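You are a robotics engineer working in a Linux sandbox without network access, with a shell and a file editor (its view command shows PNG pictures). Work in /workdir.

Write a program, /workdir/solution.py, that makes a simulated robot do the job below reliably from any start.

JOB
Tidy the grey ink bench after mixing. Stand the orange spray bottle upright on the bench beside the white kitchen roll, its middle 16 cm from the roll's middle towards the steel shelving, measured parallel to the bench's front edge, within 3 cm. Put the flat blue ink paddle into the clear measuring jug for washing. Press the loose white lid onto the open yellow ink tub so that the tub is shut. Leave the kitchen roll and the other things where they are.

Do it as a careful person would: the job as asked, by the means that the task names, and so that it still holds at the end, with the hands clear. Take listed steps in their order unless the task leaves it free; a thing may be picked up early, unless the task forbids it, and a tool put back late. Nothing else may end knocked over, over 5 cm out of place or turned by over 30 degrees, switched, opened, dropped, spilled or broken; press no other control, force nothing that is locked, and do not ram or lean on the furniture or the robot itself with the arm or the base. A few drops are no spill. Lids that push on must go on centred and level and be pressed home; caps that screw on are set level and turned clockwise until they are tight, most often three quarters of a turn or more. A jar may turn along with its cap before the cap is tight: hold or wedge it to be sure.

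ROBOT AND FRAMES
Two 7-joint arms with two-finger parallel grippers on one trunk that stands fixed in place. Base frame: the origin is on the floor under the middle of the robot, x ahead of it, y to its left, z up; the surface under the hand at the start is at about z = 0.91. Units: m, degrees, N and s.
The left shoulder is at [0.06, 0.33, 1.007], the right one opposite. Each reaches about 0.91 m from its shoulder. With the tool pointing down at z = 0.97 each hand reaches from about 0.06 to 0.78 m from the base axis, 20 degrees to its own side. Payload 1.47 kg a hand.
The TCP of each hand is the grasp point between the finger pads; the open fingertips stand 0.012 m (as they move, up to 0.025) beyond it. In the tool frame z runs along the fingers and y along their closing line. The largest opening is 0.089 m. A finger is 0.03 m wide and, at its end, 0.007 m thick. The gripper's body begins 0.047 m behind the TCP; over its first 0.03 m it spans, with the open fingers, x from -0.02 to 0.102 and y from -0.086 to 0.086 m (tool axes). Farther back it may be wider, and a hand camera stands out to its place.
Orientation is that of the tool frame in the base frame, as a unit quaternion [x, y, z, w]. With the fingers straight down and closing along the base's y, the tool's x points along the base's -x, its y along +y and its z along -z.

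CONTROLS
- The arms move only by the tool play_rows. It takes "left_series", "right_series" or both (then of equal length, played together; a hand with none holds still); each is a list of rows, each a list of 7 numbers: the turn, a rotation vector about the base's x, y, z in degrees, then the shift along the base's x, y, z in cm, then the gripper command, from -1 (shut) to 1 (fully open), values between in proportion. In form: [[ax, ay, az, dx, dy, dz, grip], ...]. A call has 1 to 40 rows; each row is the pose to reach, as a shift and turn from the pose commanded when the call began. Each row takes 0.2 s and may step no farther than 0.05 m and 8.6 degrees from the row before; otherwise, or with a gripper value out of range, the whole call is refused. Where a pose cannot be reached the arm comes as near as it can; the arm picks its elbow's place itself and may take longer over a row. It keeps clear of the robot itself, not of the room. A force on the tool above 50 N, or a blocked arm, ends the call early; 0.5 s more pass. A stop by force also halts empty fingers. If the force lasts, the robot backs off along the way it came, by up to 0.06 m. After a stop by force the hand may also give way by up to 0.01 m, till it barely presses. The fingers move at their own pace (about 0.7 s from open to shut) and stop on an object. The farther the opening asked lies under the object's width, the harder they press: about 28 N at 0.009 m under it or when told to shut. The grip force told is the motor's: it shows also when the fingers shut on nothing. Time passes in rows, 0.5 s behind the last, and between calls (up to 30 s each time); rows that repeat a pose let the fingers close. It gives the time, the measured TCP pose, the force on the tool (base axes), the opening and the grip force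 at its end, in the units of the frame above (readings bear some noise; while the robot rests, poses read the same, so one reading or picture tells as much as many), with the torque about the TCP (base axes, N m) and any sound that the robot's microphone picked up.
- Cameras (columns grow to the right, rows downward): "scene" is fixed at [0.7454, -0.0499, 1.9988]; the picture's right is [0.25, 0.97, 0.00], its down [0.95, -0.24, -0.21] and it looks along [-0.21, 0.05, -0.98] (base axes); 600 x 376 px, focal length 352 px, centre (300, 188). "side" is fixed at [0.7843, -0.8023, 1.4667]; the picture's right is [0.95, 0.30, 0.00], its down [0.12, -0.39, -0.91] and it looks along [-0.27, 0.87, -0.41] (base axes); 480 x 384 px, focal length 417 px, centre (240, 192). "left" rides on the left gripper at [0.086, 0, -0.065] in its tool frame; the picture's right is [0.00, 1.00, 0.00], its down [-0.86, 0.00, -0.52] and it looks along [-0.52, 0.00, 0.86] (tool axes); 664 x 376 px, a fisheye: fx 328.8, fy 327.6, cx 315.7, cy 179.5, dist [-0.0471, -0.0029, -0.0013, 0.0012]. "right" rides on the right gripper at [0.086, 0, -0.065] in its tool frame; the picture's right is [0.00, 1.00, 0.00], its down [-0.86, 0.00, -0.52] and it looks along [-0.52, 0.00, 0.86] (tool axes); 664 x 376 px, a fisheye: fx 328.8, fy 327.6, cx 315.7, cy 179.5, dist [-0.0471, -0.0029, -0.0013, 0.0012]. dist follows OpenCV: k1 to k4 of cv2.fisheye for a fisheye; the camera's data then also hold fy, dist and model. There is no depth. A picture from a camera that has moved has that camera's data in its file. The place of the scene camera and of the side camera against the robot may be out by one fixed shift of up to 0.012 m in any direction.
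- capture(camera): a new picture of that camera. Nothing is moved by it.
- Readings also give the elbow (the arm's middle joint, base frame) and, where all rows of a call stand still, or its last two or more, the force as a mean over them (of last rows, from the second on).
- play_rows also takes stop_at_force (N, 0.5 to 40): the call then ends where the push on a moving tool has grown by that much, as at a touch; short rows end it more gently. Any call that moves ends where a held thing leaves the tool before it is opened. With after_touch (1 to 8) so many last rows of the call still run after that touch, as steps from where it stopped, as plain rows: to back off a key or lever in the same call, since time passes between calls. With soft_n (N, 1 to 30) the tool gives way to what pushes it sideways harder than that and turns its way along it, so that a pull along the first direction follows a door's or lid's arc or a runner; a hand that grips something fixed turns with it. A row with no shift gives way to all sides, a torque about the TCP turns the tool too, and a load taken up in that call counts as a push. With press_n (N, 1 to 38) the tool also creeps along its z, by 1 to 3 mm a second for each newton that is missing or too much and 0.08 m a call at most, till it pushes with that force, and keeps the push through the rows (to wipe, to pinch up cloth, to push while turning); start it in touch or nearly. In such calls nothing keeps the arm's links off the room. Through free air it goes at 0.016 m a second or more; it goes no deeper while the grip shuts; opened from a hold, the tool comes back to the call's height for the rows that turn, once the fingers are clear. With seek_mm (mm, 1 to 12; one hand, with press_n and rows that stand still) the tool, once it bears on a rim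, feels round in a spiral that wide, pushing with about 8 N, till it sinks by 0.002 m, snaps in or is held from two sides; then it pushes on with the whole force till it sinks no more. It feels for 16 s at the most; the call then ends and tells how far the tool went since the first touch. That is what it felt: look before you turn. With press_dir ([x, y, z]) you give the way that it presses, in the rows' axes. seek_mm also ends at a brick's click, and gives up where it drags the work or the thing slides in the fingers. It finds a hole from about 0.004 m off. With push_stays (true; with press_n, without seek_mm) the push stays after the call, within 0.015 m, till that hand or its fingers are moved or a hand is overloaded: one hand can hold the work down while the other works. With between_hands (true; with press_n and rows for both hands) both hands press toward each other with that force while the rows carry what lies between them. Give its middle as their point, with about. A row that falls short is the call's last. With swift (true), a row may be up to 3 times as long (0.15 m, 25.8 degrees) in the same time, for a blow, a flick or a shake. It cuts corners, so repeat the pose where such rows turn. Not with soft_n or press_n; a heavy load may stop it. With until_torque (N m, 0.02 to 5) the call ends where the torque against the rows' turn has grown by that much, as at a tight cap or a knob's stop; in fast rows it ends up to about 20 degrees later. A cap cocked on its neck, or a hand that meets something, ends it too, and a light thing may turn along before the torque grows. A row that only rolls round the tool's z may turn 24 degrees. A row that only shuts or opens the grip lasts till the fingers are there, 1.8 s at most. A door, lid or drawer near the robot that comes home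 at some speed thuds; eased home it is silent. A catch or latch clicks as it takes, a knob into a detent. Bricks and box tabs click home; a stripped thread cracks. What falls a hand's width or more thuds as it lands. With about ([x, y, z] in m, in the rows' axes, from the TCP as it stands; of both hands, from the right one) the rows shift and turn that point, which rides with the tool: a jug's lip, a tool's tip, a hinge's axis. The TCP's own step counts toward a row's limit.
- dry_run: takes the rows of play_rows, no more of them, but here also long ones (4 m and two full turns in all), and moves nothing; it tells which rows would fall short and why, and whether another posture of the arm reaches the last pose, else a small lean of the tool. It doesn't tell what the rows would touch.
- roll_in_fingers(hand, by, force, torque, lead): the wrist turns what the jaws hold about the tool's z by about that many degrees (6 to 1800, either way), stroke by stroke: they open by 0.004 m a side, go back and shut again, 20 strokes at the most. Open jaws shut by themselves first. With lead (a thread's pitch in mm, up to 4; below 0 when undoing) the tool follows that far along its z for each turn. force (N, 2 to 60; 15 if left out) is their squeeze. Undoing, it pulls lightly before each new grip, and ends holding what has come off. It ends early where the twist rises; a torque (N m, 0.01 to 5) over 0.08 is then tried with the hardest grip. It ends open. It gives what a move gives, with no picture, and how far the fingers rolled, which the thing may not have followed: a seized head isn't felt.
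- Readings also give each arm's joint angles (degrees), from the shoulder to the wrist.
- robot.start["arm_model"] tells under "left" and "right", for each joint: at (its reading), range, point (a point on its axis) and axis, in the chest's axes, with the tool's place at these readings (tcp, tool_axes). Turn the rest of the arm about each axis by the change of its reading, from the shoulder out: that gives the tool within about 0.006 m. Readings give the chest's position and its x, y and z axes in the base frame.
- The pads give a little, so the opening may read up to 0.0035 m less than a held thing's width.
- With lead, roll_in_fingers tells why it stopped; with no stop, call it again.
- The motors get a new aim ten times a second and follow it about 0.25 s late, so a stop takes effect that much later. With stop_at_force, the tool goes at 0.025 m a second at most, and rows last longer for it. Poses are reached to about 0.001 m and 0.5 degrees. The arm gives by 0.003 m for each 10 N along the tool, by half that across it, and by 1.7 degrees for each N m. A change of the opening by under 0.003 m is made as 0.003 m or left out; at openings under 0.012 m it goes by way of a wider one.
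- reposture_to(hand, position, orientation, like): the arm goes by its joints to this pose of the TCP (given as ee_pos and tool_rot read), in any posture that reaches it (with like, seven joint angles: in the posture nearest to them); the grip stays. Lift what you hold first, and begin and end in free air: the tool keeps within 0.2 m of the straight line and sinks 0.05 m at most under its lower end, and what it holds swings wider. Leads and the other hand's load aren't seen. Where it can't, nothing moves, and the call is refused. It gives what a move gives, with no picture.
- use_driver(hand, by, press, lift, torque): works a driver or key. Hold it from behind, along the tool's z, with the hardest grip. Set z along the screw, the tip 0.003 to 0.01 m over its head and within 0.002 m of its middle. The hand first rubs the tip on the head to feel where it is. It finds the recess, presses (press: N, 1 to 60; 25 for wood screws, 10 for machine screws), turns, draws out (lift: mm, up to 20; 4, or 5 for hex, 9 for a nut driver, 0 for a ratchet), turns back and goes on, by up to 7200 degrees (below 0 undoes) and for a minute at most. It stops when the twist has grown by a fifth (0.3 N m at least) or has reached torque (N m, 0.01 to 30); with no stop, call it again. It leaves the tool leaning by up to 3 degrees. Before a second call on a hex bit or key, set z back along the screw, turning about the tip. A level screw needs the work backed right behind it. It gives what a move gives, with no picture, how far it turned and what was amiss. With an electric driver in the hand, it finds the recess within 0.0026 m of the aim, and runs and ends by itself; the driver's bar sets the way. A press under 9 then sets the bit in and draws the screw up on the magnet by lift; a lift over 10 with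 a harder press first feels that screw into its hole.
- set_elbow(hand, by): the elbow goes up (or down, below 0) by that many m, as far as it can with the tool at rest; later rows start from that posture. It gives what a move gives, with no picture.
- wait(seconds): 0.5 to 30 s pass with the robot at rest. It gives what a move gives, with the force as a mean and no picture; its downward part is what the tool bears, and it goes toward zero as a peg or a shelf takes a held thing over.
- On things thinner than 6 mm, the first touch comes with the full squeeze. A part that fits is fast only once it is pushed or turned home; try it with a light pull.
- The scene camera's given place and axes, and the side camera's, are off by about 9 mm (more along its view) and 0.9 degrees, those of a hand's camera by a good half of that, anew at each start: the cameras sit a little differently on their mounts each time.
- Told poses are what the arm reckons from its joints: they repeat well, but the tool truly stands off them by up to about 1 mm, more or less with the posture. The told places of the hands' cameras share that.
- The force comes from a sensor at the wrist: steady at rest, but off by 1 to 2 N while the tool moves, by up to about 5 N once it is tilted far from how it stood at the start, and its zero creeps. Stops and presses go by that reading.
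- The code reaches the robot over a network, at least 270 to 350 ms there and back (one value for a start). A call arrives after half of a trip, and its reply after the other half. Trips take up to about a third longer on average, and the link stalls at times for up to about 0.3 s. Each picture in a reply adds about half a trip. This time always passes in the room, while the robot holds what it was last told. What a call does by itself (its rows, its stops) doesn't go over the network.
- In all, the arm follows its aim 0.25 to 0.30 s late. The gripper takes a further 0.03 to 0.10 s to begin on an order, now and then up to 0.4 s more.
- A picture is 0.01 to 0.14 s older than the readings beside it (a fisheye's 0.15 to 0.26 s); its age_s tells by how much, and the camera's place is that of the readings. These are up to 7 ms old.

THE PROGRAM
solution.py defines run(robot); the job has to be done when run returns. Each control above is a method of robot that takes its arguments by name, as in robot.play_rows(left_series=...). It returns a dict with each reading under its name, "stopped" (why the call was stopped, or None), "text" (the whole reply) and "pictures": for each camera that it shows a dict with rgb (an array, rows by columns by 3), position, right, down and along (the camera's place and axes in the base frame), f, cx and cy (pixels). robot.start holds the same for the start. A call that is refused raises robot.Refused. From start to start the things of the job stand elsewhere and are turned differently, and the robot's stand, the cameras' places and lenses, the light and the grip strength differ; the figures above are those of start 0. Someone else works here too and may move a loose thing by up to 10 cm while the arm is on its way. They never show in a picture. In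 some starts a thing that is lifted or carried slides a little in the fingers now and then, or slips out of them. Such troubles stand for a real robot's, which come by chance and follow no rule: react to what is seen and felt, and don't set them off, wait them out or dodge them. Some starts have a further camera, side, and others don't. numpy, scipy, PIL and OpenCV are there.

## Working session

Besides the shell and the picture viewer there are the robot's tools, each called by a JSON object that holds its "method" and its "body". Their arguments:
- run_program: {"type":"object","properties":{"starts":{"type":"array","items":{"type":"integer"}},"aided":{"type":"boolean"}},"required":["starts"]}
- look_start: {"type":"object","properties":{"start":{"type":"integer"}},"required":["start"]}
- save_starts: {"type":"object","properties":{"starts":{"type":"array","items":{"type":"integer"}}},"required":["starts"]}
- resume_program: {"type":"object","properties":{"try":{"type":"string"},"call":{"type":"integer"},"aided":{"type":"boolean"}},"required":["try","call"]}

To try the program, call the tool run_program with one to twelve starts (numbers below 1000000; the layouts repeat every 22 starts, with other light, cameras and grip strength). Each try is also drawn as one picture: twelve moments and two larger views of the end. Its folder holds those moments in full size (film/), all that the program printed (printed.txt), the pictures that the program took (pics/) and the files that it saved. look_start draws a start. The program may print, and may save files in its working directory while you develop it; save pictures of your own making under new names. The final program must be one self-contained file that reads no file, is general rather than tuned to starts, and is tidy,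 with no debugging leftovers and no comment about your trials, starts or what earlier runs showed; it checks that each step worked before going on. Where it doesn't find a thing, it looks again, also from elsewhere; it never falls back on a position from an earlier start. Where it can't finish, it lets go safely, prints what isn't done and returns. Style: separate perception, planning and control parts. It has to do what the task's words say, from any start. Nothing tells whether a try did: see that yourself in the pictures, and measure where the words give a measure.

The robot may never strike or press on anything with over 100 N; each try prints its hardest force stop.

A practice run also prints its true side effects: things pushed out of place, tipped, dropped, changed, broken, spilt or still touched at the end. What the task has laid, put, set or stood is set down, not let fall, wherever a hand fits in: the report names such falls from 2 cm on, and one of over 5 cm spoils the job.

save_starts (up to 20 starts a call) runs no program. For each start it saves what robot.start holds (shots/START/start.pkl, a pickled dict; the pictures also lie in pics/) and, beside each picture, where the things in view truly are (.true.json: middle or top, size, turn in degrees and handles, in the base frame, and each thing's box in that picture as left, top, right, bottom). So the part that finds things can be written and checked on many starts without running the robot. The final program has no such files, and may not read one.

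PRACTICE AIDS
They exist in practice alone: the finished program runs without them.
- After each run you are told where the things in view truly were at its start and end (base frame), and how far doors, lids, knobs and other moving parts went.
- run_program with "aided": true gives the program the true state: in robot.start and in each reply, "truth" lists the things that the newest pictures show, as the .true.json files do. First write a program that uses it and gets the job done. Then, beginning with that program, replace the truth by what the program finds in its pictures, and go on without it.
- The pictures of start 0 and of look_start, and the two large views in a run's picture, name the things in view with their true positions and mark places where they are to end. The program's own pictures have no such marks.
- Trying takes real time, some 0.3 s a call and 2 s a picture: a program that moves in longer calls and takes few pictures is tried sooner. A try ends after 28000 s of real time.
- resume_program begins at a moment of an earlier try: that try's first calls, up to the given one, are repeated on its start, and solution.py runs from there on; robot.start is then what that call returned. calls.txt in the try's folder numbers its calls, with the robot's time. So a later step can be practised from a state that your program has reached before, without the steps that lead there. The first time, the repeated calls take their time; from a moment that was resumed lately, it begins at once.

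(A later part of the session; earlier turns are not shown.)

```bash
cd /workdir; cat src/p1a_views.py src/p1b_find.py
```

```text
# =============================================================================
# Perception: cameras, their calibration, and finding the bench and the things
# =============================================================================

SEARCH_AREA = ((0.18, 1.06), (-0.72, 0.80))


def grid(area, cell, z):
    xs, ys = (np.arange(low, high, cell) for low, high in area)
    return np.stack(np.broadcast_arrays(xs[:, None], ys[None, :], z), -1)


def around(place, reach):
    return tuple((place[i] - reach, place[i] + reach) for i in range(2))


def sample(image, pixels):
    """Image values at pixel positions of any array shape; zero outside the image."""
    flat = pixels.reshape(-1, 2).astype(np.float32)
    sheet = np.resize(flat, (len(flat) // 512 + 1, 512, 2))
    values = cv2.remap(image, sheet, None, cv2.INTER_LINEAR)
    return values.reshape((-1,) + image.shape[2:])[:len(flat)].reshape(
        pixels.shape[:-1] + image.shape[2:])


def sample_finely(image, pixels):
    """Like sample, for few pixels of a plain image, and smooth enough to fit with."""
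    return map_coordinates(image, pixels.T[::-1], output=float, order=1, mode="nearest")


def vertex(before, peak, after):
    """Where a parabola through three equally spaced values peaks, in steps."""
    return 0.5 * (before - after) / min(before - 2 * peak + after, -1e-9)


class View:
    """One picture, with its camera's model and a mask of where the robot is in the way."""

    def __init__(self, camera, picture, robot_balls, mount=np.eye(4), jug=None):
        self.camera, self.rgb = camera, np.ascontiguousarray(picture["rgb"][..., :3])
        self.told = pose(picture["position"], axes_from(picture["along"], picture["right"]))
        self.pose = self.told @ mount
        self.focal = np.array([picture["f"], picture.get("fy", picture["f"])])
        self.centre = np.array([picture["cx"], picture["cy"]])
        self.fisheye = picture["dist"] if picture.get("model") == "fisheye" else None
        self.clear = self.mask(*robot_balls)
        self.jug, self.outlines = jug, {}

    def project(self, points):
        local = seen_from(self.pose, points)
        if self.fisheye is None:
            return local[..., :2] / np.maximum(local[..., 2:], 1e-3) * self.focal + self.centre
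        off_axis = norm(local[..., :2]) + 1e-9
        angle = np.minimum(np.arctan2(off_axis, local[..., 2]), 1.5)
        bent = angle * np.polyval([*self.fisheye[::-1], 1.0], angle * angle)
        return local[..., :2] * (bent / off_axis)[..., None] * self.focal + self.centre

    def pixel_size(self, points):
        return norm(points - place_of(self.pose)) / self.focal[0]

    def mask(self, centres, radii):
        clear = np.zeros(self.rgb.shape[:2], np.float32)
        clear[2:-2, 2:-2] = 1
        if self.fisheye is not None:
            pixels = np.moveaxis(np.indices(clear.shape)[::-1], 0, -1)
            clear[norm((pixels - self.centre) / self.focal) > 0.97] = 0
        for centre, radius in zip(centres, radii + (0.005 if self.camera in HANDS else 0.015)):
            line_of_sight = centre - place_of(self.pose)
            if line_of_sight @ self.pose[:3, 2] > radius:
                disc = pose(centre, axes_from(line_of_sight, self.pose[:3, 0]))
                corners = self.project(transform(disc, circle(16) * radius))
                cv2.fillPoly(clear, [np.int32(corners.clip(-5000, 5000))], 0)
        return clear

    def hide(self, shape, where):
        """Mask out what lies behind a thing."""
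        for piece in shape.pieces:
            corners = np.int32(self.project(transform(where, piece)).clip(-5000, 5000))
            cv2.fillConvexPoly(self.clear, cv2.convexHull(corners), 0)
            cv2.polylines(self.clear, [cv2.convexHull(corners)], True, 0, 7)

    def sees(self, points):
        """Which points show in their true colour: the jug's wall washes it out."""
        seen = sample(self.clear, self.project(points)) > 0.99
        if self.jug is not None:
            low, eye = seen_from(self.jug, points), seen_from(self.jug, place_of(self.pose))
            share = np.clip((JUG_HEIGHT - low[:, 2:]) / (eye[2] - low[:, 2:]), 0, 1)
            radii = norm(np.linspace(low, low + share * (eye - low), 16)[..., :2])
            seen &= (radii.min(0) > JUG_RADIUS) | (radii.max(0) < JUG_RADIUS - 0.002)
        return seen

    @cached_property
    def colours(self):
        """The picture, smoothed a little and balanced so that the bench is grey."""
        image = cv2.GaussianBlur(self.rgb.astype(np.float32), (0, 0), 0.6) + 4
        pixels = image[::4, ::4][self.clear[::4, ::4] > 0]
        dull = pixels[(np.ptp(pixels, axis=1) < 0.3 * pixels.max(1)) & (pixels.max(1) < 245)]
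        if len(dull) > 100:
            image /= np.median(dull / dull.mean(1, keepdims=True), axis=0)
        return image

    @cached_property
    def edges(self):
        """Edge strength (0 to 1) times the cosine and sine of twice the gradient's angle."""
        level = cv2.GaussianBlur(np.log(self.colours + 20), (0, 0), 0.7)
        dx, dy = (cv2.Sobel(level, cv2.CV_32F, i, 1 - i, scale=1 / 8) for i in (1, 0))
        tensor = np.dstack([(dx * dx - dy * dy).sum(2), (2 * dx * dy).sum(2)])
        strength = norm(tensor)
        noise = np.median(strength[self.clear > 0]) if self.clear.any() else 1.0
        return tensor * (self.clear / (strength + 3 * noise + 1e-9))[..., None]

    def outline(self, colour):
        """Signed distance in pixels to the border of the patches of a colour."""
        if colour not in self.outlines:
            patches = COLOURS[colour](*np.moveaxis(self.colours, -1, 0)).astype(np.uint8)
            borders, _ = cv2.findContours(patches, cv2.RETR_EXTERNAL, cv2.CHAIN_APPROX_SIMPLE)
            cv2.drawContours(patches, borders, -1, 1, cv2.FILLED)
            outside, inside = (cv2.distanceTransform(image, cv2.DIST_L2, 5).clip(0, 200)
                               for image in (1 - patches, patches))
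            self.outlines[colour] = np.where(patches, 0.5 - inside, outside - 0.5)
        return self.outlines[colour]


COLOURS = {
    "orange": lambda r, g, b: (r - b > 0.5 * r) & (g < 0.72 * r) & (g - b > 0.13 * r) & (r > 50),
    "yellow": lambda r, g, b: (r - b > 0.55 * r) & (g > 0.68 * r) & (r > 70),
    "blue": lambda r, g, b: (b - r > 0.26 * b) & (b - g > 0.15 * b) & (b > 35),
}


# ----- Calibration: the paint flecks on the bench must coincide in all views -----

def fleck_map(view, cell):
    """The bench's texture as seen from above, where it is usable, and its corners."""
    points = grid(SEARCH_AREA, cell, BENCH)
    pixels = view.project(points)
    texture = np.log(cv2.GaussianBlur(sample(view.colours, pixels), (0, 0), 0.7) + 10)
    texture -= cv2.GaussianBlur(texture, (0, 0), 0.01 / cell)
    offsets = points - place_of(view.pose)
    sharp = view.pixel_size(points) * norm(offsets) / -offsets[..., 2] < 0.006
    usable = np.uint8(sharp & (sample(view.clear, pixels) > 0.99))
    usable = cv2.erode(usable, np.ones((int(0.04 / cell),) * 2), borderValue=0)
    corners = cv2.goodFeaturesToTrack(norm(texture), 140, 0.02, 0.021 / cell, mask=usable,
                                      blockSize=int(0.011 / cell))
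    return texture, usable, [] if corners is None else corners[:, 0, ::-1].astype(int)


def match_flecks(views, cell, reach):
    """Pairs of view numbers, and the two places on the bench where they see one fleck."""
    maps = [fleck_map(view, cell) for view in views]
    half, pairs, spots = int(0.017 / cell), [], []
    for a, b in itertools.combinations(range(len(views)), 2):
        (texture, _, corners), (other, usable, _) = maps[a], maps[b]
        for i, j in corners:
            wide = half + reach
            if not usable[i, j] or min(i, j, *np.subtract(usable.shape, (i + 1, j + 1))) < wide:
                continue
            fit = cv2.matchTemplate(other[i - wide:i + wide + 1, j - wide:j + wide + 1],
                                    texture[i - half:i + half + 1, j - half:j + half + 1],
                                    cv2.TM_CCOEFF_NORMED)
            m, n = np.unravel_index(fit.argmax(), fit.shape)
            if fit[m, n] > 0.8 and 0 < min(m, n) and max(m, n) < 2 * reach:
                pairs.append((a, b))
                spots.append([(i, j), (i + m - reach + vertex(*fit[m - 1:m + 2, n]),
                                       j + n - reach + vertex(*fit[m, n - 1:n + 2]))])
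    spots = np.reshape(spots, (-1, 2, 2)) * cell + np.array(SEARCH_AREA)[:, 0]
    return np.reshape(pairs, (-1, 2)).astype(int), np.insert(spots, 2, BENCH, axis=2)


def calibrate(views):
    """How each camera really sits on its mount. The views are corrected in place."""
    cameras = sorted({view.camera for view in views})
    which = [cameras.index(view.camera) for view in views]
    told = np.array([view.told for view in views])
    spread = np.array([[0.004] * 3 + [0.007] * 3 if camera in HANDS
                       else [0.012] * 3 + [0.014] * 3 for camera in cameras])

    def mounts(values):
        values = values.reshape(-1, 6) * spread
        return pose(values[:, :3], rotation(values[:, 3:]))

    def mismatch(values, pairs, rays, noise):
        poses = (told @ mounts(values)[which])[pairs]
        rays = np.einsum("nkij,nkj->nki", axes_of(poses), rays)
        hits = place_of(poses) + rays * (BENCH - poses[..., 2, 3:]) / rays[..., 2:]
        return np.r_[((hits[:, 0] - hits[:, 1])[:, :2] / noise[:, None]).ravel(), values]

    values = np.zeros(spread.size)
    for cell, reach, scales in ((0.003, 14, (10, 3, 1.5)), (0.0015, 4, (1.5, 0.7))):
        pairs, spots = match_flecks(views, cell, reach)
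        poses = np.array([view.pose for view in views])[pairs]
        offsets = spots - place_of(poses)
        rays = np.einsum("nkji,nkj->nki", axes_of(poses), offsets)
        noise = 0.0004 + 0.0009 * norm(norm(offsets) ** 2 / offsets[..., 2])
        for scale in scales:
            values = least_squares(mismatch, values, loss="cauchy", f_scale=scale, max_nfev=15,
                                   args=(pairs, rays, noise)).x
        for view, mount in zip(views, mounts(values)[which]):
            view.pose = view.told @ mount
    return dict(zip(cameras, mounts(values)))


# ----- Round things and the bench, found by edges that agree between the views -----

RINGS = {  # radius and height of each circular edge
    "tub": ((0.0605, 0.108),),
    "lid": ((0.0635, 0.009),),
    "roll": ((0.0555, 0.229), (0.0205, 0.229)),
    "jug": ((0.0595, 0.146), (0.051, 0.045), (0.0515, 0.01)),
}
JUG_HANDLE = mirrored((0.064, 0.01, 0.1345), (0.095, 0.01, 0.1345),   # ends of its edges
                      (0.094, 0.0105, 0.06), (0.094, 0.0105, 0.125),
                      (0.0965, 0.0, 0.125), (0.0965, 0.009, 0.125)).reshape(-1, 2, 3)


def as_complex(pairs):
    return pairs[..., 0] + 1j * pairs[..., 1]


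def edge_map(views, points):
    """The views' edges laid onto a level grid of points, as complex numbers with
    twice the gradient's angle, and how many views see each point."""
    total, seen = 0, 0
    for view in views:
        pixels = view.project(points)
        edges = as_complex(sample(view.edges, pixels))
        along_x, along_y = np.gradient(as_complex(pixels), axis=(0, 1))
        gradient = np.sqrt(edges).conj()
        laid = ((along_x * gradient).real + 1j * (along_y * gradient).real) ** 2
        total = total + laid * (np.abs(edges) / (np.abs(laid) + 1e-9))
        seen = seen + sample(view.clear, pixels)
    return total, seen


def edge_support(views, points, tangents):
    """Mean agreement (-1 to 1) of the views' edges with curves through points (..., n, 3)."""
    total, seen = 0, 0
    for view in views:
        pixels = view.project(points)
        heading = as_complex(view.project(points + 0.001 * tangents) - pixels) ** 2
        edges = as_complex(sample(view.edges, pixels))
        weight = np.minimum(0.001 / view.pixel_size(points), 1.5)
        total = total - (weight * (edges * heading.conj()).real / (np.abs(heading) + 1e-9)).mean(-1)
        seen = seen + (weight * sample(view.clear, pixels)).mean(-1)
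    return total / (seen + 0.15)


def ring_map(views, rings, area, cell=0.003):
    """How well rings agree with the views, for each place on the bench in an area."""
    score = 0
    for radius, height in rings:
        edges, seen = edge_map(views, grid(area, cell, BENCH + height))
        steps = np.arange(-int(radius / cell) - 2, int(radius / cell) + 3) * cell
        offsets = steps[:, None] + 1j * steps
        band = np.maximum(1 - np.abs(np.abs(offsets) - radius) / cell, 0)
        kernel = np.exp(2j * np.angle(offsets)) * band / band.sum()
        support, seen, across = (
            cv2.filter2D(np.float32(image), -1, weights, borderType=cv2.BORDER_CONSTANT)
            for image, weights in ((edges.real, kernel.real), (seen, np.abs(kernel)),
                                   (edges.imag, kernel.imag)))
        score = score + (support + across) / np.sqrt((seen + 0.5) * len(views))
    return score / len(rings)


def fit_rings(views, rings, guess, reach=0.006):
    """The pose near a guess at which rings agree best with the views, and how well."""
    spokes = circle(60)
    points = np.vstack([spokes * radius + height * Z for radius, height in rings])
    tangents = np.tile(np.cross(Z, spokes), (len(rings), 1))
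    place = place_of(guess)
    for step in (reach / 4, reach / 12, 0.00015):
        tried = place + grid(around((0, 0), 4.5 * step), step, 0.0).reshape(-1, 3) + (X + Y) * step / 2
        support = edge_support(views, tried[:, None] + points, tangents)
        place = tried[support.argmax()]
    return pose(place, axes_of(guess)), support.max()


def find_round(views, name, scene, area, level=0.0):
    """The pose of a round thing at a level over the bench, and how well it is seen."""
    places = grid(area, 0.003, BENCH)
    area = tuple((low - 0.075, high + 0.075) for low, high in area)
    score = ring_map(views, np.add(RINGS[name], (0, level)), area)
    score = score[25:25 + places.shape[0], 25:25 + places.shape[1]]
    if name == "tub" or level:
        ink = colour_votes(views, "yellow", places + INK_LEVEL * Z)
        score *= ink < 0.15 if level else ink > 0.3
    room = scene.distance(places + 0.005 * Z, skip=(name, "paddle", "tub" if level else name))
    score *= (room > 0.03) & (scene.inset(places) > 0.02)
    best = places.reshape(-1, 3)[score.argmax()]
    found, support = fit_rings(views, RINGS[name], pose(best + level * Z))
    return (turn_jug(views, found) if name == "jug" else found), support


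def turn_jug(views, jug):
    """The jug's pose, turned so that its handle matches the views."""
    starts, ends = JUG_HANDLE.swapaxes(0, 1)
    points = np.linspace(starts, ends, 10).reshape(-1, 3)
    tangents = np.tile(unit(ends - starts), (10, 1))
    poses = pose(place_of(jug), about(Z, np.arange(0, 360, 1.5) * DEG))
    support = edge_support(views, transform(poses, points),
                           tangents @ axes_of(poses).swapaxes(1, 2))
    return poses[support.argmax()]


def find_bench(views):
    """The bench's front edge and wall (x) and its end at the shelving (y)."""
    points = grid(SEARCH_AREA, 0.003, BENCH)
    edges, seen = edge_map(views, points)
    across = edges.real / (seen + 2)
    xs, ys = points[:, 0, 0], points[0, :, 1]
    along_y = across[:, np.abs(ys) < 0.45].mean(1)
    front, wall = (xs[np.argmax(along_y * side)] for side in (xs < 0.5, xs > 0.75))
    along_x = -across[(xs > front) & (xs < wall)].mean(0)
    return front, wall, ys[np.argmax(along_x * (ys < -0.4))]


# ----- Coloured things, found by their outlines -----

COLOUR_OF = {"bottle": "orange", "paddle": "blue", "brush": "blue"}


def colour_votes(views, colour, points):
    """The share of the views that show a colour where points lie."""
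    votes, seen = 0, 0.5
    for view in views:
        pixels = view.project(points)
        clear = sample(view.clear, pixels)
        depth = -sample(view.outline(colour), pixels) * view.pixel_size(points)
        votes, seen = votes + clear * np.clip(0.5 + depth / 0.006, 0, 1), seen + clear
    return votes / seen


def rim_points(view, shape, where):
    """Points of a shape, in its own frame, that form its coloured outline in a view."""
    eye, loops, rims = seen_from(where, place_of(view.pose)), [], []
    for piece in shape.pieces:
        rays = (piece - eye) @ axes_from(piece.mean(0) - eye, (1, 2, 3))
        if rays[:, 2].min() < 0.002:
            return np.zeros((0, 3))
        hull = ConvexHull(rays[:, :2] / rays[:, 2:]).vertices
        loops.append(piece[np.r_[hull, hull[0]]])
    cones = [unit(np.cross(loop[1:] - eye, loop[:-1] - eye)) for loop in loops]
    for loop, own in zip(loops[:shape.coloured], cones):
        run = np.r_[0, norm(np.diff(loop, axis=0)).cumsum()]
        rim = np.array([np.interp(np.arange(0, run[-1], 0.004), run, part) for part in loop.T]).T
        for cone in cones:
            if cone is not own:
                rim = rim[(unit(rim - eye) @ cone.T).max(1) > 0.002]
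        rims.append(rim)
    rim = np.vstack(rims)
    return rim[view.sees(transform(where, rim))]


def fit_outline(views, name, guess, freedom=(0.03, 0.5), frame=None, witnesses=1):
    """The pose near a guess whose outline matches the views best, and the share of
    that outline which the views confirm; it is None where fewer of them than the
    witnesses wanted show the place. Freedom is how far the guess may be off in place
    and in angle, for all axes or for each axis of a frame."""
    shape = SHAPES[name]
    frame = pose(shape.middle_at(guess)) if frame is None else frame
    spread = np.concatenate([np.broadcast_to(part, 3) for part in freedom])
    local = inverse(frame) @ guess

    def varied(values):
        return frame @ pose(values[:3], rotation(values[3:])) @ local

    def misses(where, rims):
        return np.concatenate([
            sample_finely(view.outline(COLOUR_OF[name]), view.project(transform(where, rim)))
            * view.pixel_size(place_of(where)) for view, rim in zip(views, rims)])

    def residuals(values, rims, noise):
        return np.r_[misses(varied(values * spread), rims) / noise, values]

    where, values = guess, np.zeros(6)
    for scale in (0.008, 0.003, 0.001):
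        rims = [rim_points(view, shape, where) for view in views]
        sizes = np.repeat([view.pixel_size(place_of(where)) for view in views],
                          [len(rim) for rim in rims])
        if sum(len(rim) >= 30 for rim in rims) < witnesses:
            return guess, None
        values = least_squares(residuals, values, loss="arctan", f_scale=0.5, max_nfev=15,
                               args=(rims, 3 * np.hypot(scale, sizes))).x
        where = varied(values * spread)
    confirmed = np.abs(misses(where, rims)) < 0.0012 + sizes
    return where, np.average(confirmed, weights=1 / sizes)


def settled(name, where):
    """The pose at rest on the bench that is close to a given one, if there is any."""
    shape = SHAPES[name]
    for rest in RESTS[name]:
        turn = axes_of(where) @ axes_of(rest).T
        result = on_bench(0, 0, np.arctan2(turn[1, 0] - turn[0, 1], turn[0, 0] + turn[1, 1])) @ rest
        offset = shape.middle_at(where) - shape.middle_at(result)
        if name == "brush" or (turn[2, 2] > np.cos(25 * DEG) and abs(offset[2]) < 0.01):
            return shifted(result, offset * (1, 1, 0))
    return None


def fit_resting(views, name, guess, shift, turn):
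    """Like fit_outline; a thing that seems to lie flat on the bench is kept so."""
    flat = settled(name, guess)
    if flat is None:
        return fit_outline(views, name, guess, (shift, turn))
    return fit_outline(views, name, flat, ((shift, shift, 0), (0, 0, turn)))


def nudged(poses, shape, shifts, turns):
    """Poses shifted along a thing's own axes and turned about its middle."""
    return poses @ pose(shape.middle + shifts, rotation(turns)) @ pose(-shape.middle)


def filling(views, name, random):
    """A function that tells how well a thing at some poses fills patches of its colour."""
    shape, colour = SHAPES[name], COLOUR_OF[name]
    points = random.uniform(shape.corners.min(0) - 0.02, shape.corners.max(0) + 0.02, (6000, 3))
    depth = Shape(*shape.pieces[:shape.coloured]).distance(points)
    near = (np.abs(depth - 0.014) < 0.006) & (np.abs(points[:, 2] - shape.middle[2]) < 0.008)
    inside, beside = points[depth < 0][:40], points[near][:40]
    return lambda poses: (colour_votes(views, colour, transform(poses, inside)).mean(-1)
                          - 0.7 * colour_votes(views, colour, transform(poses, beside)).mean(-1))


def rough_poses(views, name, cells, random):
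    """A few distinct poses at which a thing fills cells of its colour, the best first."""
    shape, merit = SHAPES[name], filling(views, name, random)
    first, second = cells[random.integers(len(cells), size=(2, 40000))]
    keep = np.argsort(np.abs(norm(second - first) / shape.radius - 0.9) > 0.6, kind="stable")[:1500]
    length = unit((second - first)[keep] * (1, 1, name != "brush") + 1e-6 * X)
    width = np.cross(Z, length) + random.normal(size=length.shape) * np.abs(length[:, 2:])
    poses = pose((first + second)[keep] / 2, laid(axes_from(length, width))) @ pose(-shape.middle)
    poses = poses[np.argsort(-merit(poses))[:60]]
    for size in (0.014, 0.009, 0.005):
        shifts, turns = random.normal(0, size, (2, 16, len(poses), 3))
        tried = np.concatenate([poses[None], nudged(poses, shape, shifts, 12 * turns)])
        poses = tried[merit(tried).argmax(0), np.arange(len(poses))]
    chosen = []
    for where in poses[np.argsort(-merit(poses))]:
        if all(norm(place_of(where - other)) > 0.025 or where[:3, 0] @ other[:3, 0] < 0.9
               for other in chosen):
            chosen.append(where)
    return chosen[:5]


def find_coloured(views, name, scene, random):
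    """The pose of a coloured thing anywhere over the bench, and how well it is seen."""
    cells = np.vstack([grid(SEARCH_AREA, 0.011, BENCH + height).reshape(-1, 3)
                       for height in np.arange(0.006, 0.25, 0.02)])
    cells = cells[scene.inset(cells) > -0.02]
    cells = cells[colour_votes(views, COLOUR_OF[name], cells) > 0.55]
    if len(cells) < 3:
        return pose(), 0.0
    turns = {"bottle": X, "paddle": Z, "brush": Z}[name] * [[0], [np.pi]]
    guesses = [nudged(where, SHAPES[name], 0, turn)
               for where in rough_poses(views, name, cells, random) for turn in turns]
    fits = [fit_outline(views, name, guess, witnesses=2) for guess in guesses]
    fits = sorted((fit for fit in fits if fit[1]), key=lambda fit: -fit[1])[:3]
    fits = [fit_resting(views, name, where, 0.03, 0.5) for where, _ in fits]
    return max([(pose(), 0.0), *fits], key=lambda fit: fit[1] or 0.0)
```

```bash
cd /workdir; cat src/p1c_eyes.py src/p2a_paths.py
```

```text
# ----- Keeping the scene up to date -----

SURE = {"bottle": 0.55, "paddle": 0.65, "brush": 0.5,
        "tub": 0.5, "roll": 0.5, "lid": 0.5, "jug": 0.18}


def displacement(name, before, after):
    """How far a thing has moved: its middle if it is round, else the root mean square."""
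    if name in RINGS:
        return norm(place_of(after - before))
    corners = SHAPES[name].corners
    return np.sqrt(np.mean(norm(transform(after, corners) - transform(before, corners)) ** 2))


def has_moved(name, before, after):
    return displacement(name, before, after) > (0.015 if name == "brush" else 0.011)


class Eyes:
    """Takes pictures and writes what they show into the scene."""

    def __init__(self, driver, scene):
        self.driver, self.scene = driver, scene
        self.cameras = tuple(driver.robot.start["pictures"])
        self.fixed = tuple(camera for camera in self.cameras if camera not in HANDS)
        self.mounts = {}
        self.random = np.random.default_rng(0)

    def view(self, camera, picture):
        centres, radii = zip(*(self.driver.balls(hand) for hand in HANDS))
        return View(camera, picture, (np.vstack(centres), np.concatenate(radii)),
                    self.mounts.get(camera, np.eye(4)), self.scene.things.get("jug"))

    def look(self, *cameras):
        return [self.view(camera, self.driver.picture(camera))
                for camera in cameras or self.cameras]

    def learn_room(self, views):
        self.mounts = calibrate(views)
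        self.scene.front, self.scene.wall, self.scene.end = find_bench(views)

    def search(self, views, name, near=None):
        """Look for a thing all over the bench, or within reach of a place."""
        if name not in RINGS:
            return find_coloured(views, name, self.scene, self.random)
        area = SEARCH_AREA if near is None else around(place_of(near), 0.13)
        finds = [find_round(views, name, self.scene, area)]
        if name == "lid" and "tub" in self.scene.things:
            area = around(place_of(self.scene.things["tub"]), 0.13)
            finds.append(find_round(views, name, self.scene, area, LID_SEAT + 0.003))
        return max(finds, key=lambda find: find[1])

    def find(self, views, names):
        """Search afresh for these things; those not found are struck from the scene."""
        for name in names:
            self.scene.things.pop(name, None)
        for name in names:
            found, certainty = self.search(views, name)
            if certainty > SURE[name]:
                self.scene.things[name] = found

    def check(self, views, name, known):
        if name in RINGS:
            return fit_rings(views, RINGS[name], known)
        return fit_resting(views, name, known, 0.01, 0.1)

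    def review(self, views, names):
        """Follow up these things; tells which have moved and which are not confirmed."""
        things, moved, unsure = self.scene.things, [], []
        for name in names:
            if name == "tub" and self.scene.covered():
                continue
            found, certainty = self.check(views, name, things[name])
            if certainty is not None and certainty < 1.2 * SURE[name]:
                elsewhere, better = self.search(views, name, things[name])
                if better > 1.4 * certainty:
                    found, certainty = elsewhere, better
            if (certainty or 0.0) < SURE[name]:
                unsure.append(name)
            elif has_moved(name, things[name], found):
                if name == "lid" and self.scene.covered() and raised(found):
                    things["tub"] = at_height(found, 0.0)
                things[name] = found
                moved.append(name)
        return moved, unsure

    def measure(self, views, name):
        """Refine where a resting thing is from close views. Tells whether they show it
        at about its place; None if that place is out of their sight."""
        known = self.scene.things[name]
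        if name in RINGS:
            found, certainty = fit_rings(views, RINGS[name], known, reach=0.012)
        else:
            found, certainty = fit_resting(views, name, known, 0.004, 0.03)
        if certainty is None:
            return None
        if certainty > SURE[name]:
            self.scene.things[name] = found
        return bool(certainty > SURE[name] and not has_moved(name, known, found))

    def grasp_seen(self, views, hand, name, grasp):
        """The tool's pose in the frame of what it holds, as the views show it. Between
        the pads a thing can only slide along them and swing about the closing line."""
        tool, freedom = self.driver.pose(hand), ((0.008, 0.002, 0.008), (0.03, 0.15, 0.03))

        def fit(guess):
            found, certainty = fit_outline(views, name, guess, freedom, tool)
            return certainty or 0.0, inverse(found) @ tool

        certainty, seen = fit(tool @ inverse(grasp))
        if certainty < 1.2 * SURE[name]:
            slips = pose(self.random.normal(0, 0.02, (1500, 3)) * (1, 0, 1),
                         about(Y, self.random.normal(0, 25 * DEG, 1500)))
            guesses = tool @ slips @ inverse(grasp)
            guesses = guesses[np.argsort(-filling(views, name, self.random)(guesses))[:6]]
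            better, other = max(map(fit, guesses), key=lambda result: result[0])
            if better > certainty + 0.1:
                certainty, seen = better, other
        return seen if certainty > SURE[name] else grasp


# =============================================================================
# Planning: paths, grasps and places, rated on a model of the whole robot
# =============================================================================

BLOCKED = 1000.0
EASY_POSTURE = np.array([0, -46, 0, 115, 0, 69, 0]) * DEG


def reaching(position, tilt, yaw=0.0):
    """Tool pose with the fingers raised forward from straight down, camera on top."""
    return pose(position, about(Z, yaw) @ about(Y, -tilt) @ axes_from(-Z, X))


def ready_pose(hand):
    return reaching((0.40, 0.33 * SIDE[hand], 1.31), 42 * DEG)


def aside_pose(hand):
    return reaching((0.30, 0.45 * SIDE[hand], 1.36), 50 * DEG, -20 * DEG * SIDE[hand])


def blend(start, end, share, long_way=False):
    """Orientations (n, k, 3, 3) between two: the tool's axis swings over by the
    shortest way while the tool twists about it, the short or the long way round."""
    normal = np.cross(start[..., 2], end[..., 2])
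    angle = np.arctan2(norm(normal), (start[..., 2] * end[..., 2]).sum(-1))
    swing = unit(normal) * angle[..., None]
    rest = (rotation(swing) @ start).swapaxes(-1, -2) @ end
    twist = np.arctan2(rest[..., 1, 0], rest[..., 0, 0])
    twist = twist - 2 * np.pi * np.sign(twist) * long_way
    swung = rotation(swing[..., None, :] * share[..., None]) @ start[..., None, :, :]
    return swung @ about(Z, twist[..., None] * share)


def line(start, end, steps=4):
    """Straight paths (..., steps, 4, 4) that begin one step after the start."""
    share = np.arange(1, steps + 1) / steps
    first, last = place_of(start)[..., None, :], place_of(end)[..., None, :]
    return pose(first + (last - first) * share[:, None],
                blend(axes_of(start), axes_of(end), share))


def curves(start, ends, random, steps=22):
    """One randomly arched path from the start to each of the ends."""
    count = len(ends)
    time = np.arange(1, steps + 1) / steps
    share = (time + (1 - np.cos(np.pi * time)) / 2)[:, None] / 2
    spread = random.uniform(0, 1, (count, 1))
    first, last = place_of(start), place_of(ends)
    knots = [np.broadcast_to(first, last.shape)]
    for along in (1 / 3, 2 / 3):
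        knot = first + (last - first) * along * random.uniform(0.3, 1.4, (count, 1))
        knots.append(knot + spread * random.normal((0, 0, 0.13), 0.1, (count, 3)))
    weights = (1 - share) ** (3, 2, 1, 0) * share ** (0, 1, 2, 3) * (1, 3, 3, 1)
    places = weights @ np.stack(knots + [last], 1)
    begin, finish = random.uniform(0, 0.35, (2, count, 1)) * spread
    turned = np.clip((share.T - begin) / (1 - begin - finish), 0, 1)
    bow = spread * random.normal(0, 0.3, (count, 3))
    axes = blend(axes_of(start), axes_of(ends), turned, random.random(count) < 0.3)
    return pose(places, rotation(bow[:, None] * np.sin(np.pi * share)) @ axes)


class Leg(NamedTuple):
    """A stretch of motion, as alternative tool paths (n, k, 4, 4)."""
    paths: np.ndarray
    opening: float
    skip: tuple = ()          # things that are no obstacle to it
    load: np.ndarray = None   # balls round what is carried, in the tool frame
    low: bool = False         # the fingers are meant to come down to the bench
    alone: bool = False       # the other arm will not stand where it is now


class Stance(NamedTuple):
    """How an arm stands."""
    tool: np.ndarray
    joints: np.ndarray
    opening: float


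class Route(NamedTuple):
    """A path, which of the ends it leads to, its cost and the joints when all is done."""
    path: np.ndarray
    index: int
    cost: float
    joints: np.ndarray


class Planner:
    """Finds motions for one arm at a time, given the scene and the robot's state."""

    def __init__(self, state, scene):
        self.state, self.scene, self.arms = state, scene, state.arms
        self.random = np.random.default_rng(0)

    def body(self, hand, joints, leg):
        """Centres (n, k, m, 3) and radii of the balls round the arm and its load."""
        centres, radii = self.arms[hand].balls(joints.reshape(-1, 7), leg.opening)
        centres = centres.reshape(joints.shape[:2] + (-1, 3))
        if leg.load is not None:
            centres = np.concatenate([centres, transform(leg.paths, leg.load[:, :3])], 2)
            radii = np.r_[radii, leg.load[:, 3]]
        return centres, radii

    def gaps(self, centres, radii, leg, other_arm):
        """The room (n, k) round a body at each step of its paths."""
        first_link = len(hand_balls(0))
        gaps = self.scene.distance(centres, leg.skip)
        above = centres[..., 2] - BENCH
        above[..., first_link:first_link + 2] = 1.0
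        if leg.low:
            fingers = above[..., :FINGER_BALLS]
            fingers[fingers > radii[:FINGER_BALLS] - 0.001] = 1.0
        gaps = np.minimum(np.minimum(gaps, above), norm(centres[..., :2]) - 0.06) - radii
        gaps = gaps.min(-1)
        if other_arm is not None:
            other, sizes = other_arm
            for i in range(FINGER_BALLS - 4, len(sizes)):
                apart = norm(centres - other[..., i, None, :]) - radii - sizes[i]
                gaps = np.minimum(gaps, apart.min(-1) - 0.005)
        return gaps

    def strain(self, hand, start, joints, misses):
        """Cost of joint paths: their length, and nearness to limits and singularities."""
        low, high = self.arms[hand].limits
        margin = np.minimum(joints - low, high - joints)
        margin[..., 3] = np.minimum(joints[..., 3] - 15 * DEG, 162 * DEG - joints[..., 3])
        margin = margin.min((1, 2))
        start = np.broadcast_to(start, joints[:, 0].shape)[:, None]
        steps = np.diff(joints, axis=1, prepend=start)
        straight_wrist = np.exp(-(joints[..., 5] / (12 * DEG)) ** 2).mean(1)
        twisted = (joints[:, -1, [2, 4]] ** 2).sum(1)
        cost = (0.08 * norm(steps).sum(1) + 0.3 * (steps ** 2).sum(2).max(1) + 0.1 * twisted
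                + straight_wrist + np.exp(-np.maximum(margin, 0) / (8 * DEG)))
        return cost + BLOCKED * ((misses.max(1) > 0.002) | (margin < 3 * DEG))

    def rate(self, hand, start, leg, least=0.0):
        """End postures and costs of a leg's paths; less room than least blocks one."""
        joints, misses = self.arms[hand].follow(start, leg.paths)
        cost = self.strain(hand, start, joints, misses)
        able = cost < BLOCKED
        if able.any():
            leg = leg._replace(paths=leg.paths[able])
            centres, radii = self.body(hand, joints[able], leg)
            other = None if leg.alone else self.state.balls(OTHER[hand])
            gaps = self.gaps(centres, radii, leg, other)
            tight = np.exp(-np.maximum(gaps, 0) / 0.012)
            cost[able] += 1.5 * (tight.max(1) + tight.mean(1)) + 8 * tight.max(1) ** 4
            cost[able] += BLOCKED * (gaps.min(1) < least)
            if leg.load is not None:
                load = centres[:, :, -len(leg.load):]
                outside = np.maximum(0.05 - self.scene.inset(load.mean(2)), 0)
                height = load[..., 2].min(2) - BENCH
                cost[able] += 40 * outside.mean(1) + 4 * height.mean(1)
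                if "tub" in self.scene.things:
                    from_ink = norm((load - place_of(self.scene.things["tub"]))[..., :2]).min(2)
                    cost[able] += 40 * np.maximum(TUB_RADIUS + 0.03 - from_ink, 0).mean(1)
        return joints[:, -1], cost

    def plausible(self, hand, tools, opening, skip=()):
        """Which tool poses are roughly in reach and leave the gripper itself free."""
        balls = hand_balls(opening)
        wrists = place_of(backed(tools, 0.247))
        able = (norm(wrists - self.arms[hand].shoulder) < 0.73) & (wrists[:, 2] > BENCH + 0.04)
        leg = Leg(tools[able, None], opening, skip, low=True)
        able[able] = self.gaps(transform(leg.paths, balls[:, :3]), balls[:, 3], leg, None)[:, 0] > 0
        return able

    def postures(self, hand, tools):
        """The joints with which the arm would come to tool poses from its ready pose."""
        return self.arms[hand].follow(EASY_POSTURE, line(ready_pose(hand), tools, 7))[0][:, -1]

    def stance(self, hand):
        return Stance(self.state.pose(hand), self.state.joints(hand), self.state.opening(hand))

    def room_at(self, hand, stance, leg):
        leg = leg._replace(paths=stance.tool[None, None])
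        centres, radii = self.body(hand, stance.joints[None, None], leg)
        return self.gaps(centres, radii, leg, self.state.balls(OTHER[hand])).min()

    def route(self, hand, ends, skip=(), load=None, then=(), costs=0.0, tries=160,
              stance=None, homing=0.0):
        """The best path through free air to one of the ends, from a stance or from where
        the arm is. The legs in then, which hold one path for each end, must be possible
        after it. Homing is how much it matters that the arm ends in an easy posture."""
        ends, stance = ends.reshape(-1, 4, 4), stance or self.stance(hand)
        leg = Leg(None, stance.opening, skip, load)
        least = min(self.room_at(hand, stance, leg) - 0.002, 0.003)
        for count in (tries, 3 * tries):
            chosen = np.arange(count) % len(ends)
            paths = curves(stance.tool, ends[chosen], self.random)
            joints, cost = self.rate(hand, stance.joints, leg._replace(paths=paths), least)
            cost += np.broadcast_to(costs, len(ends))[chosen] + homing * norm(joints - EASY_POSTURE)
            for later in then:
                later = later._replace(paths=later.paths.reshape(len(ends), -1, 4, 4)[chosen])
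                joints, more = self.rate(hand, joints, later)
                cost += more
            best = cost.argmin()
            if cost[best] < BLOCKED:
                return Route(paths[best], chosen[best], cost[best], joints[best])
        raise Setback(f"there is no free way for the {hand} hand")

    def viewpoint(self, hand, target, distance, slant):
        """A path to where the hand's camera has a free look at a target, from about
        that distance; slant is how far from straight above it may well look."""
        count = 120
        lean = self.random.normal(0, slant, (count, 3)) * (1, 1, 0)
        eyes = target + unit(Z + lean) * distance * self.random.uniform(0.9, 1.5, (count, 1))
        cameras = pose(eyes, axes_from(target - eyes, about(Z, self.random.uniform(-4, 1, count)) @ X))
        tools = cameras @ pose(axes=about(X, -0.12)) @ inverse(CAMERA_IN_TOOL)
        centres, radii = self.state.balls(OTHER[hand])
        sight = np.linspace(eyes, target, 12)[:-2]
        hidden = (norm(sight[..., None, :] - centres) - radii).min((0, 2)) < 0.03
        hidden |= self.scene.distance(sight[:-2]).min(0) < 0.0
        costs = 0.5 * norm(lean) / slant + 2 * norm(eyes - target) / distance + 5 * hidden
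        return self.route(hand, tools, costs=costs, tries=3 * count)
```

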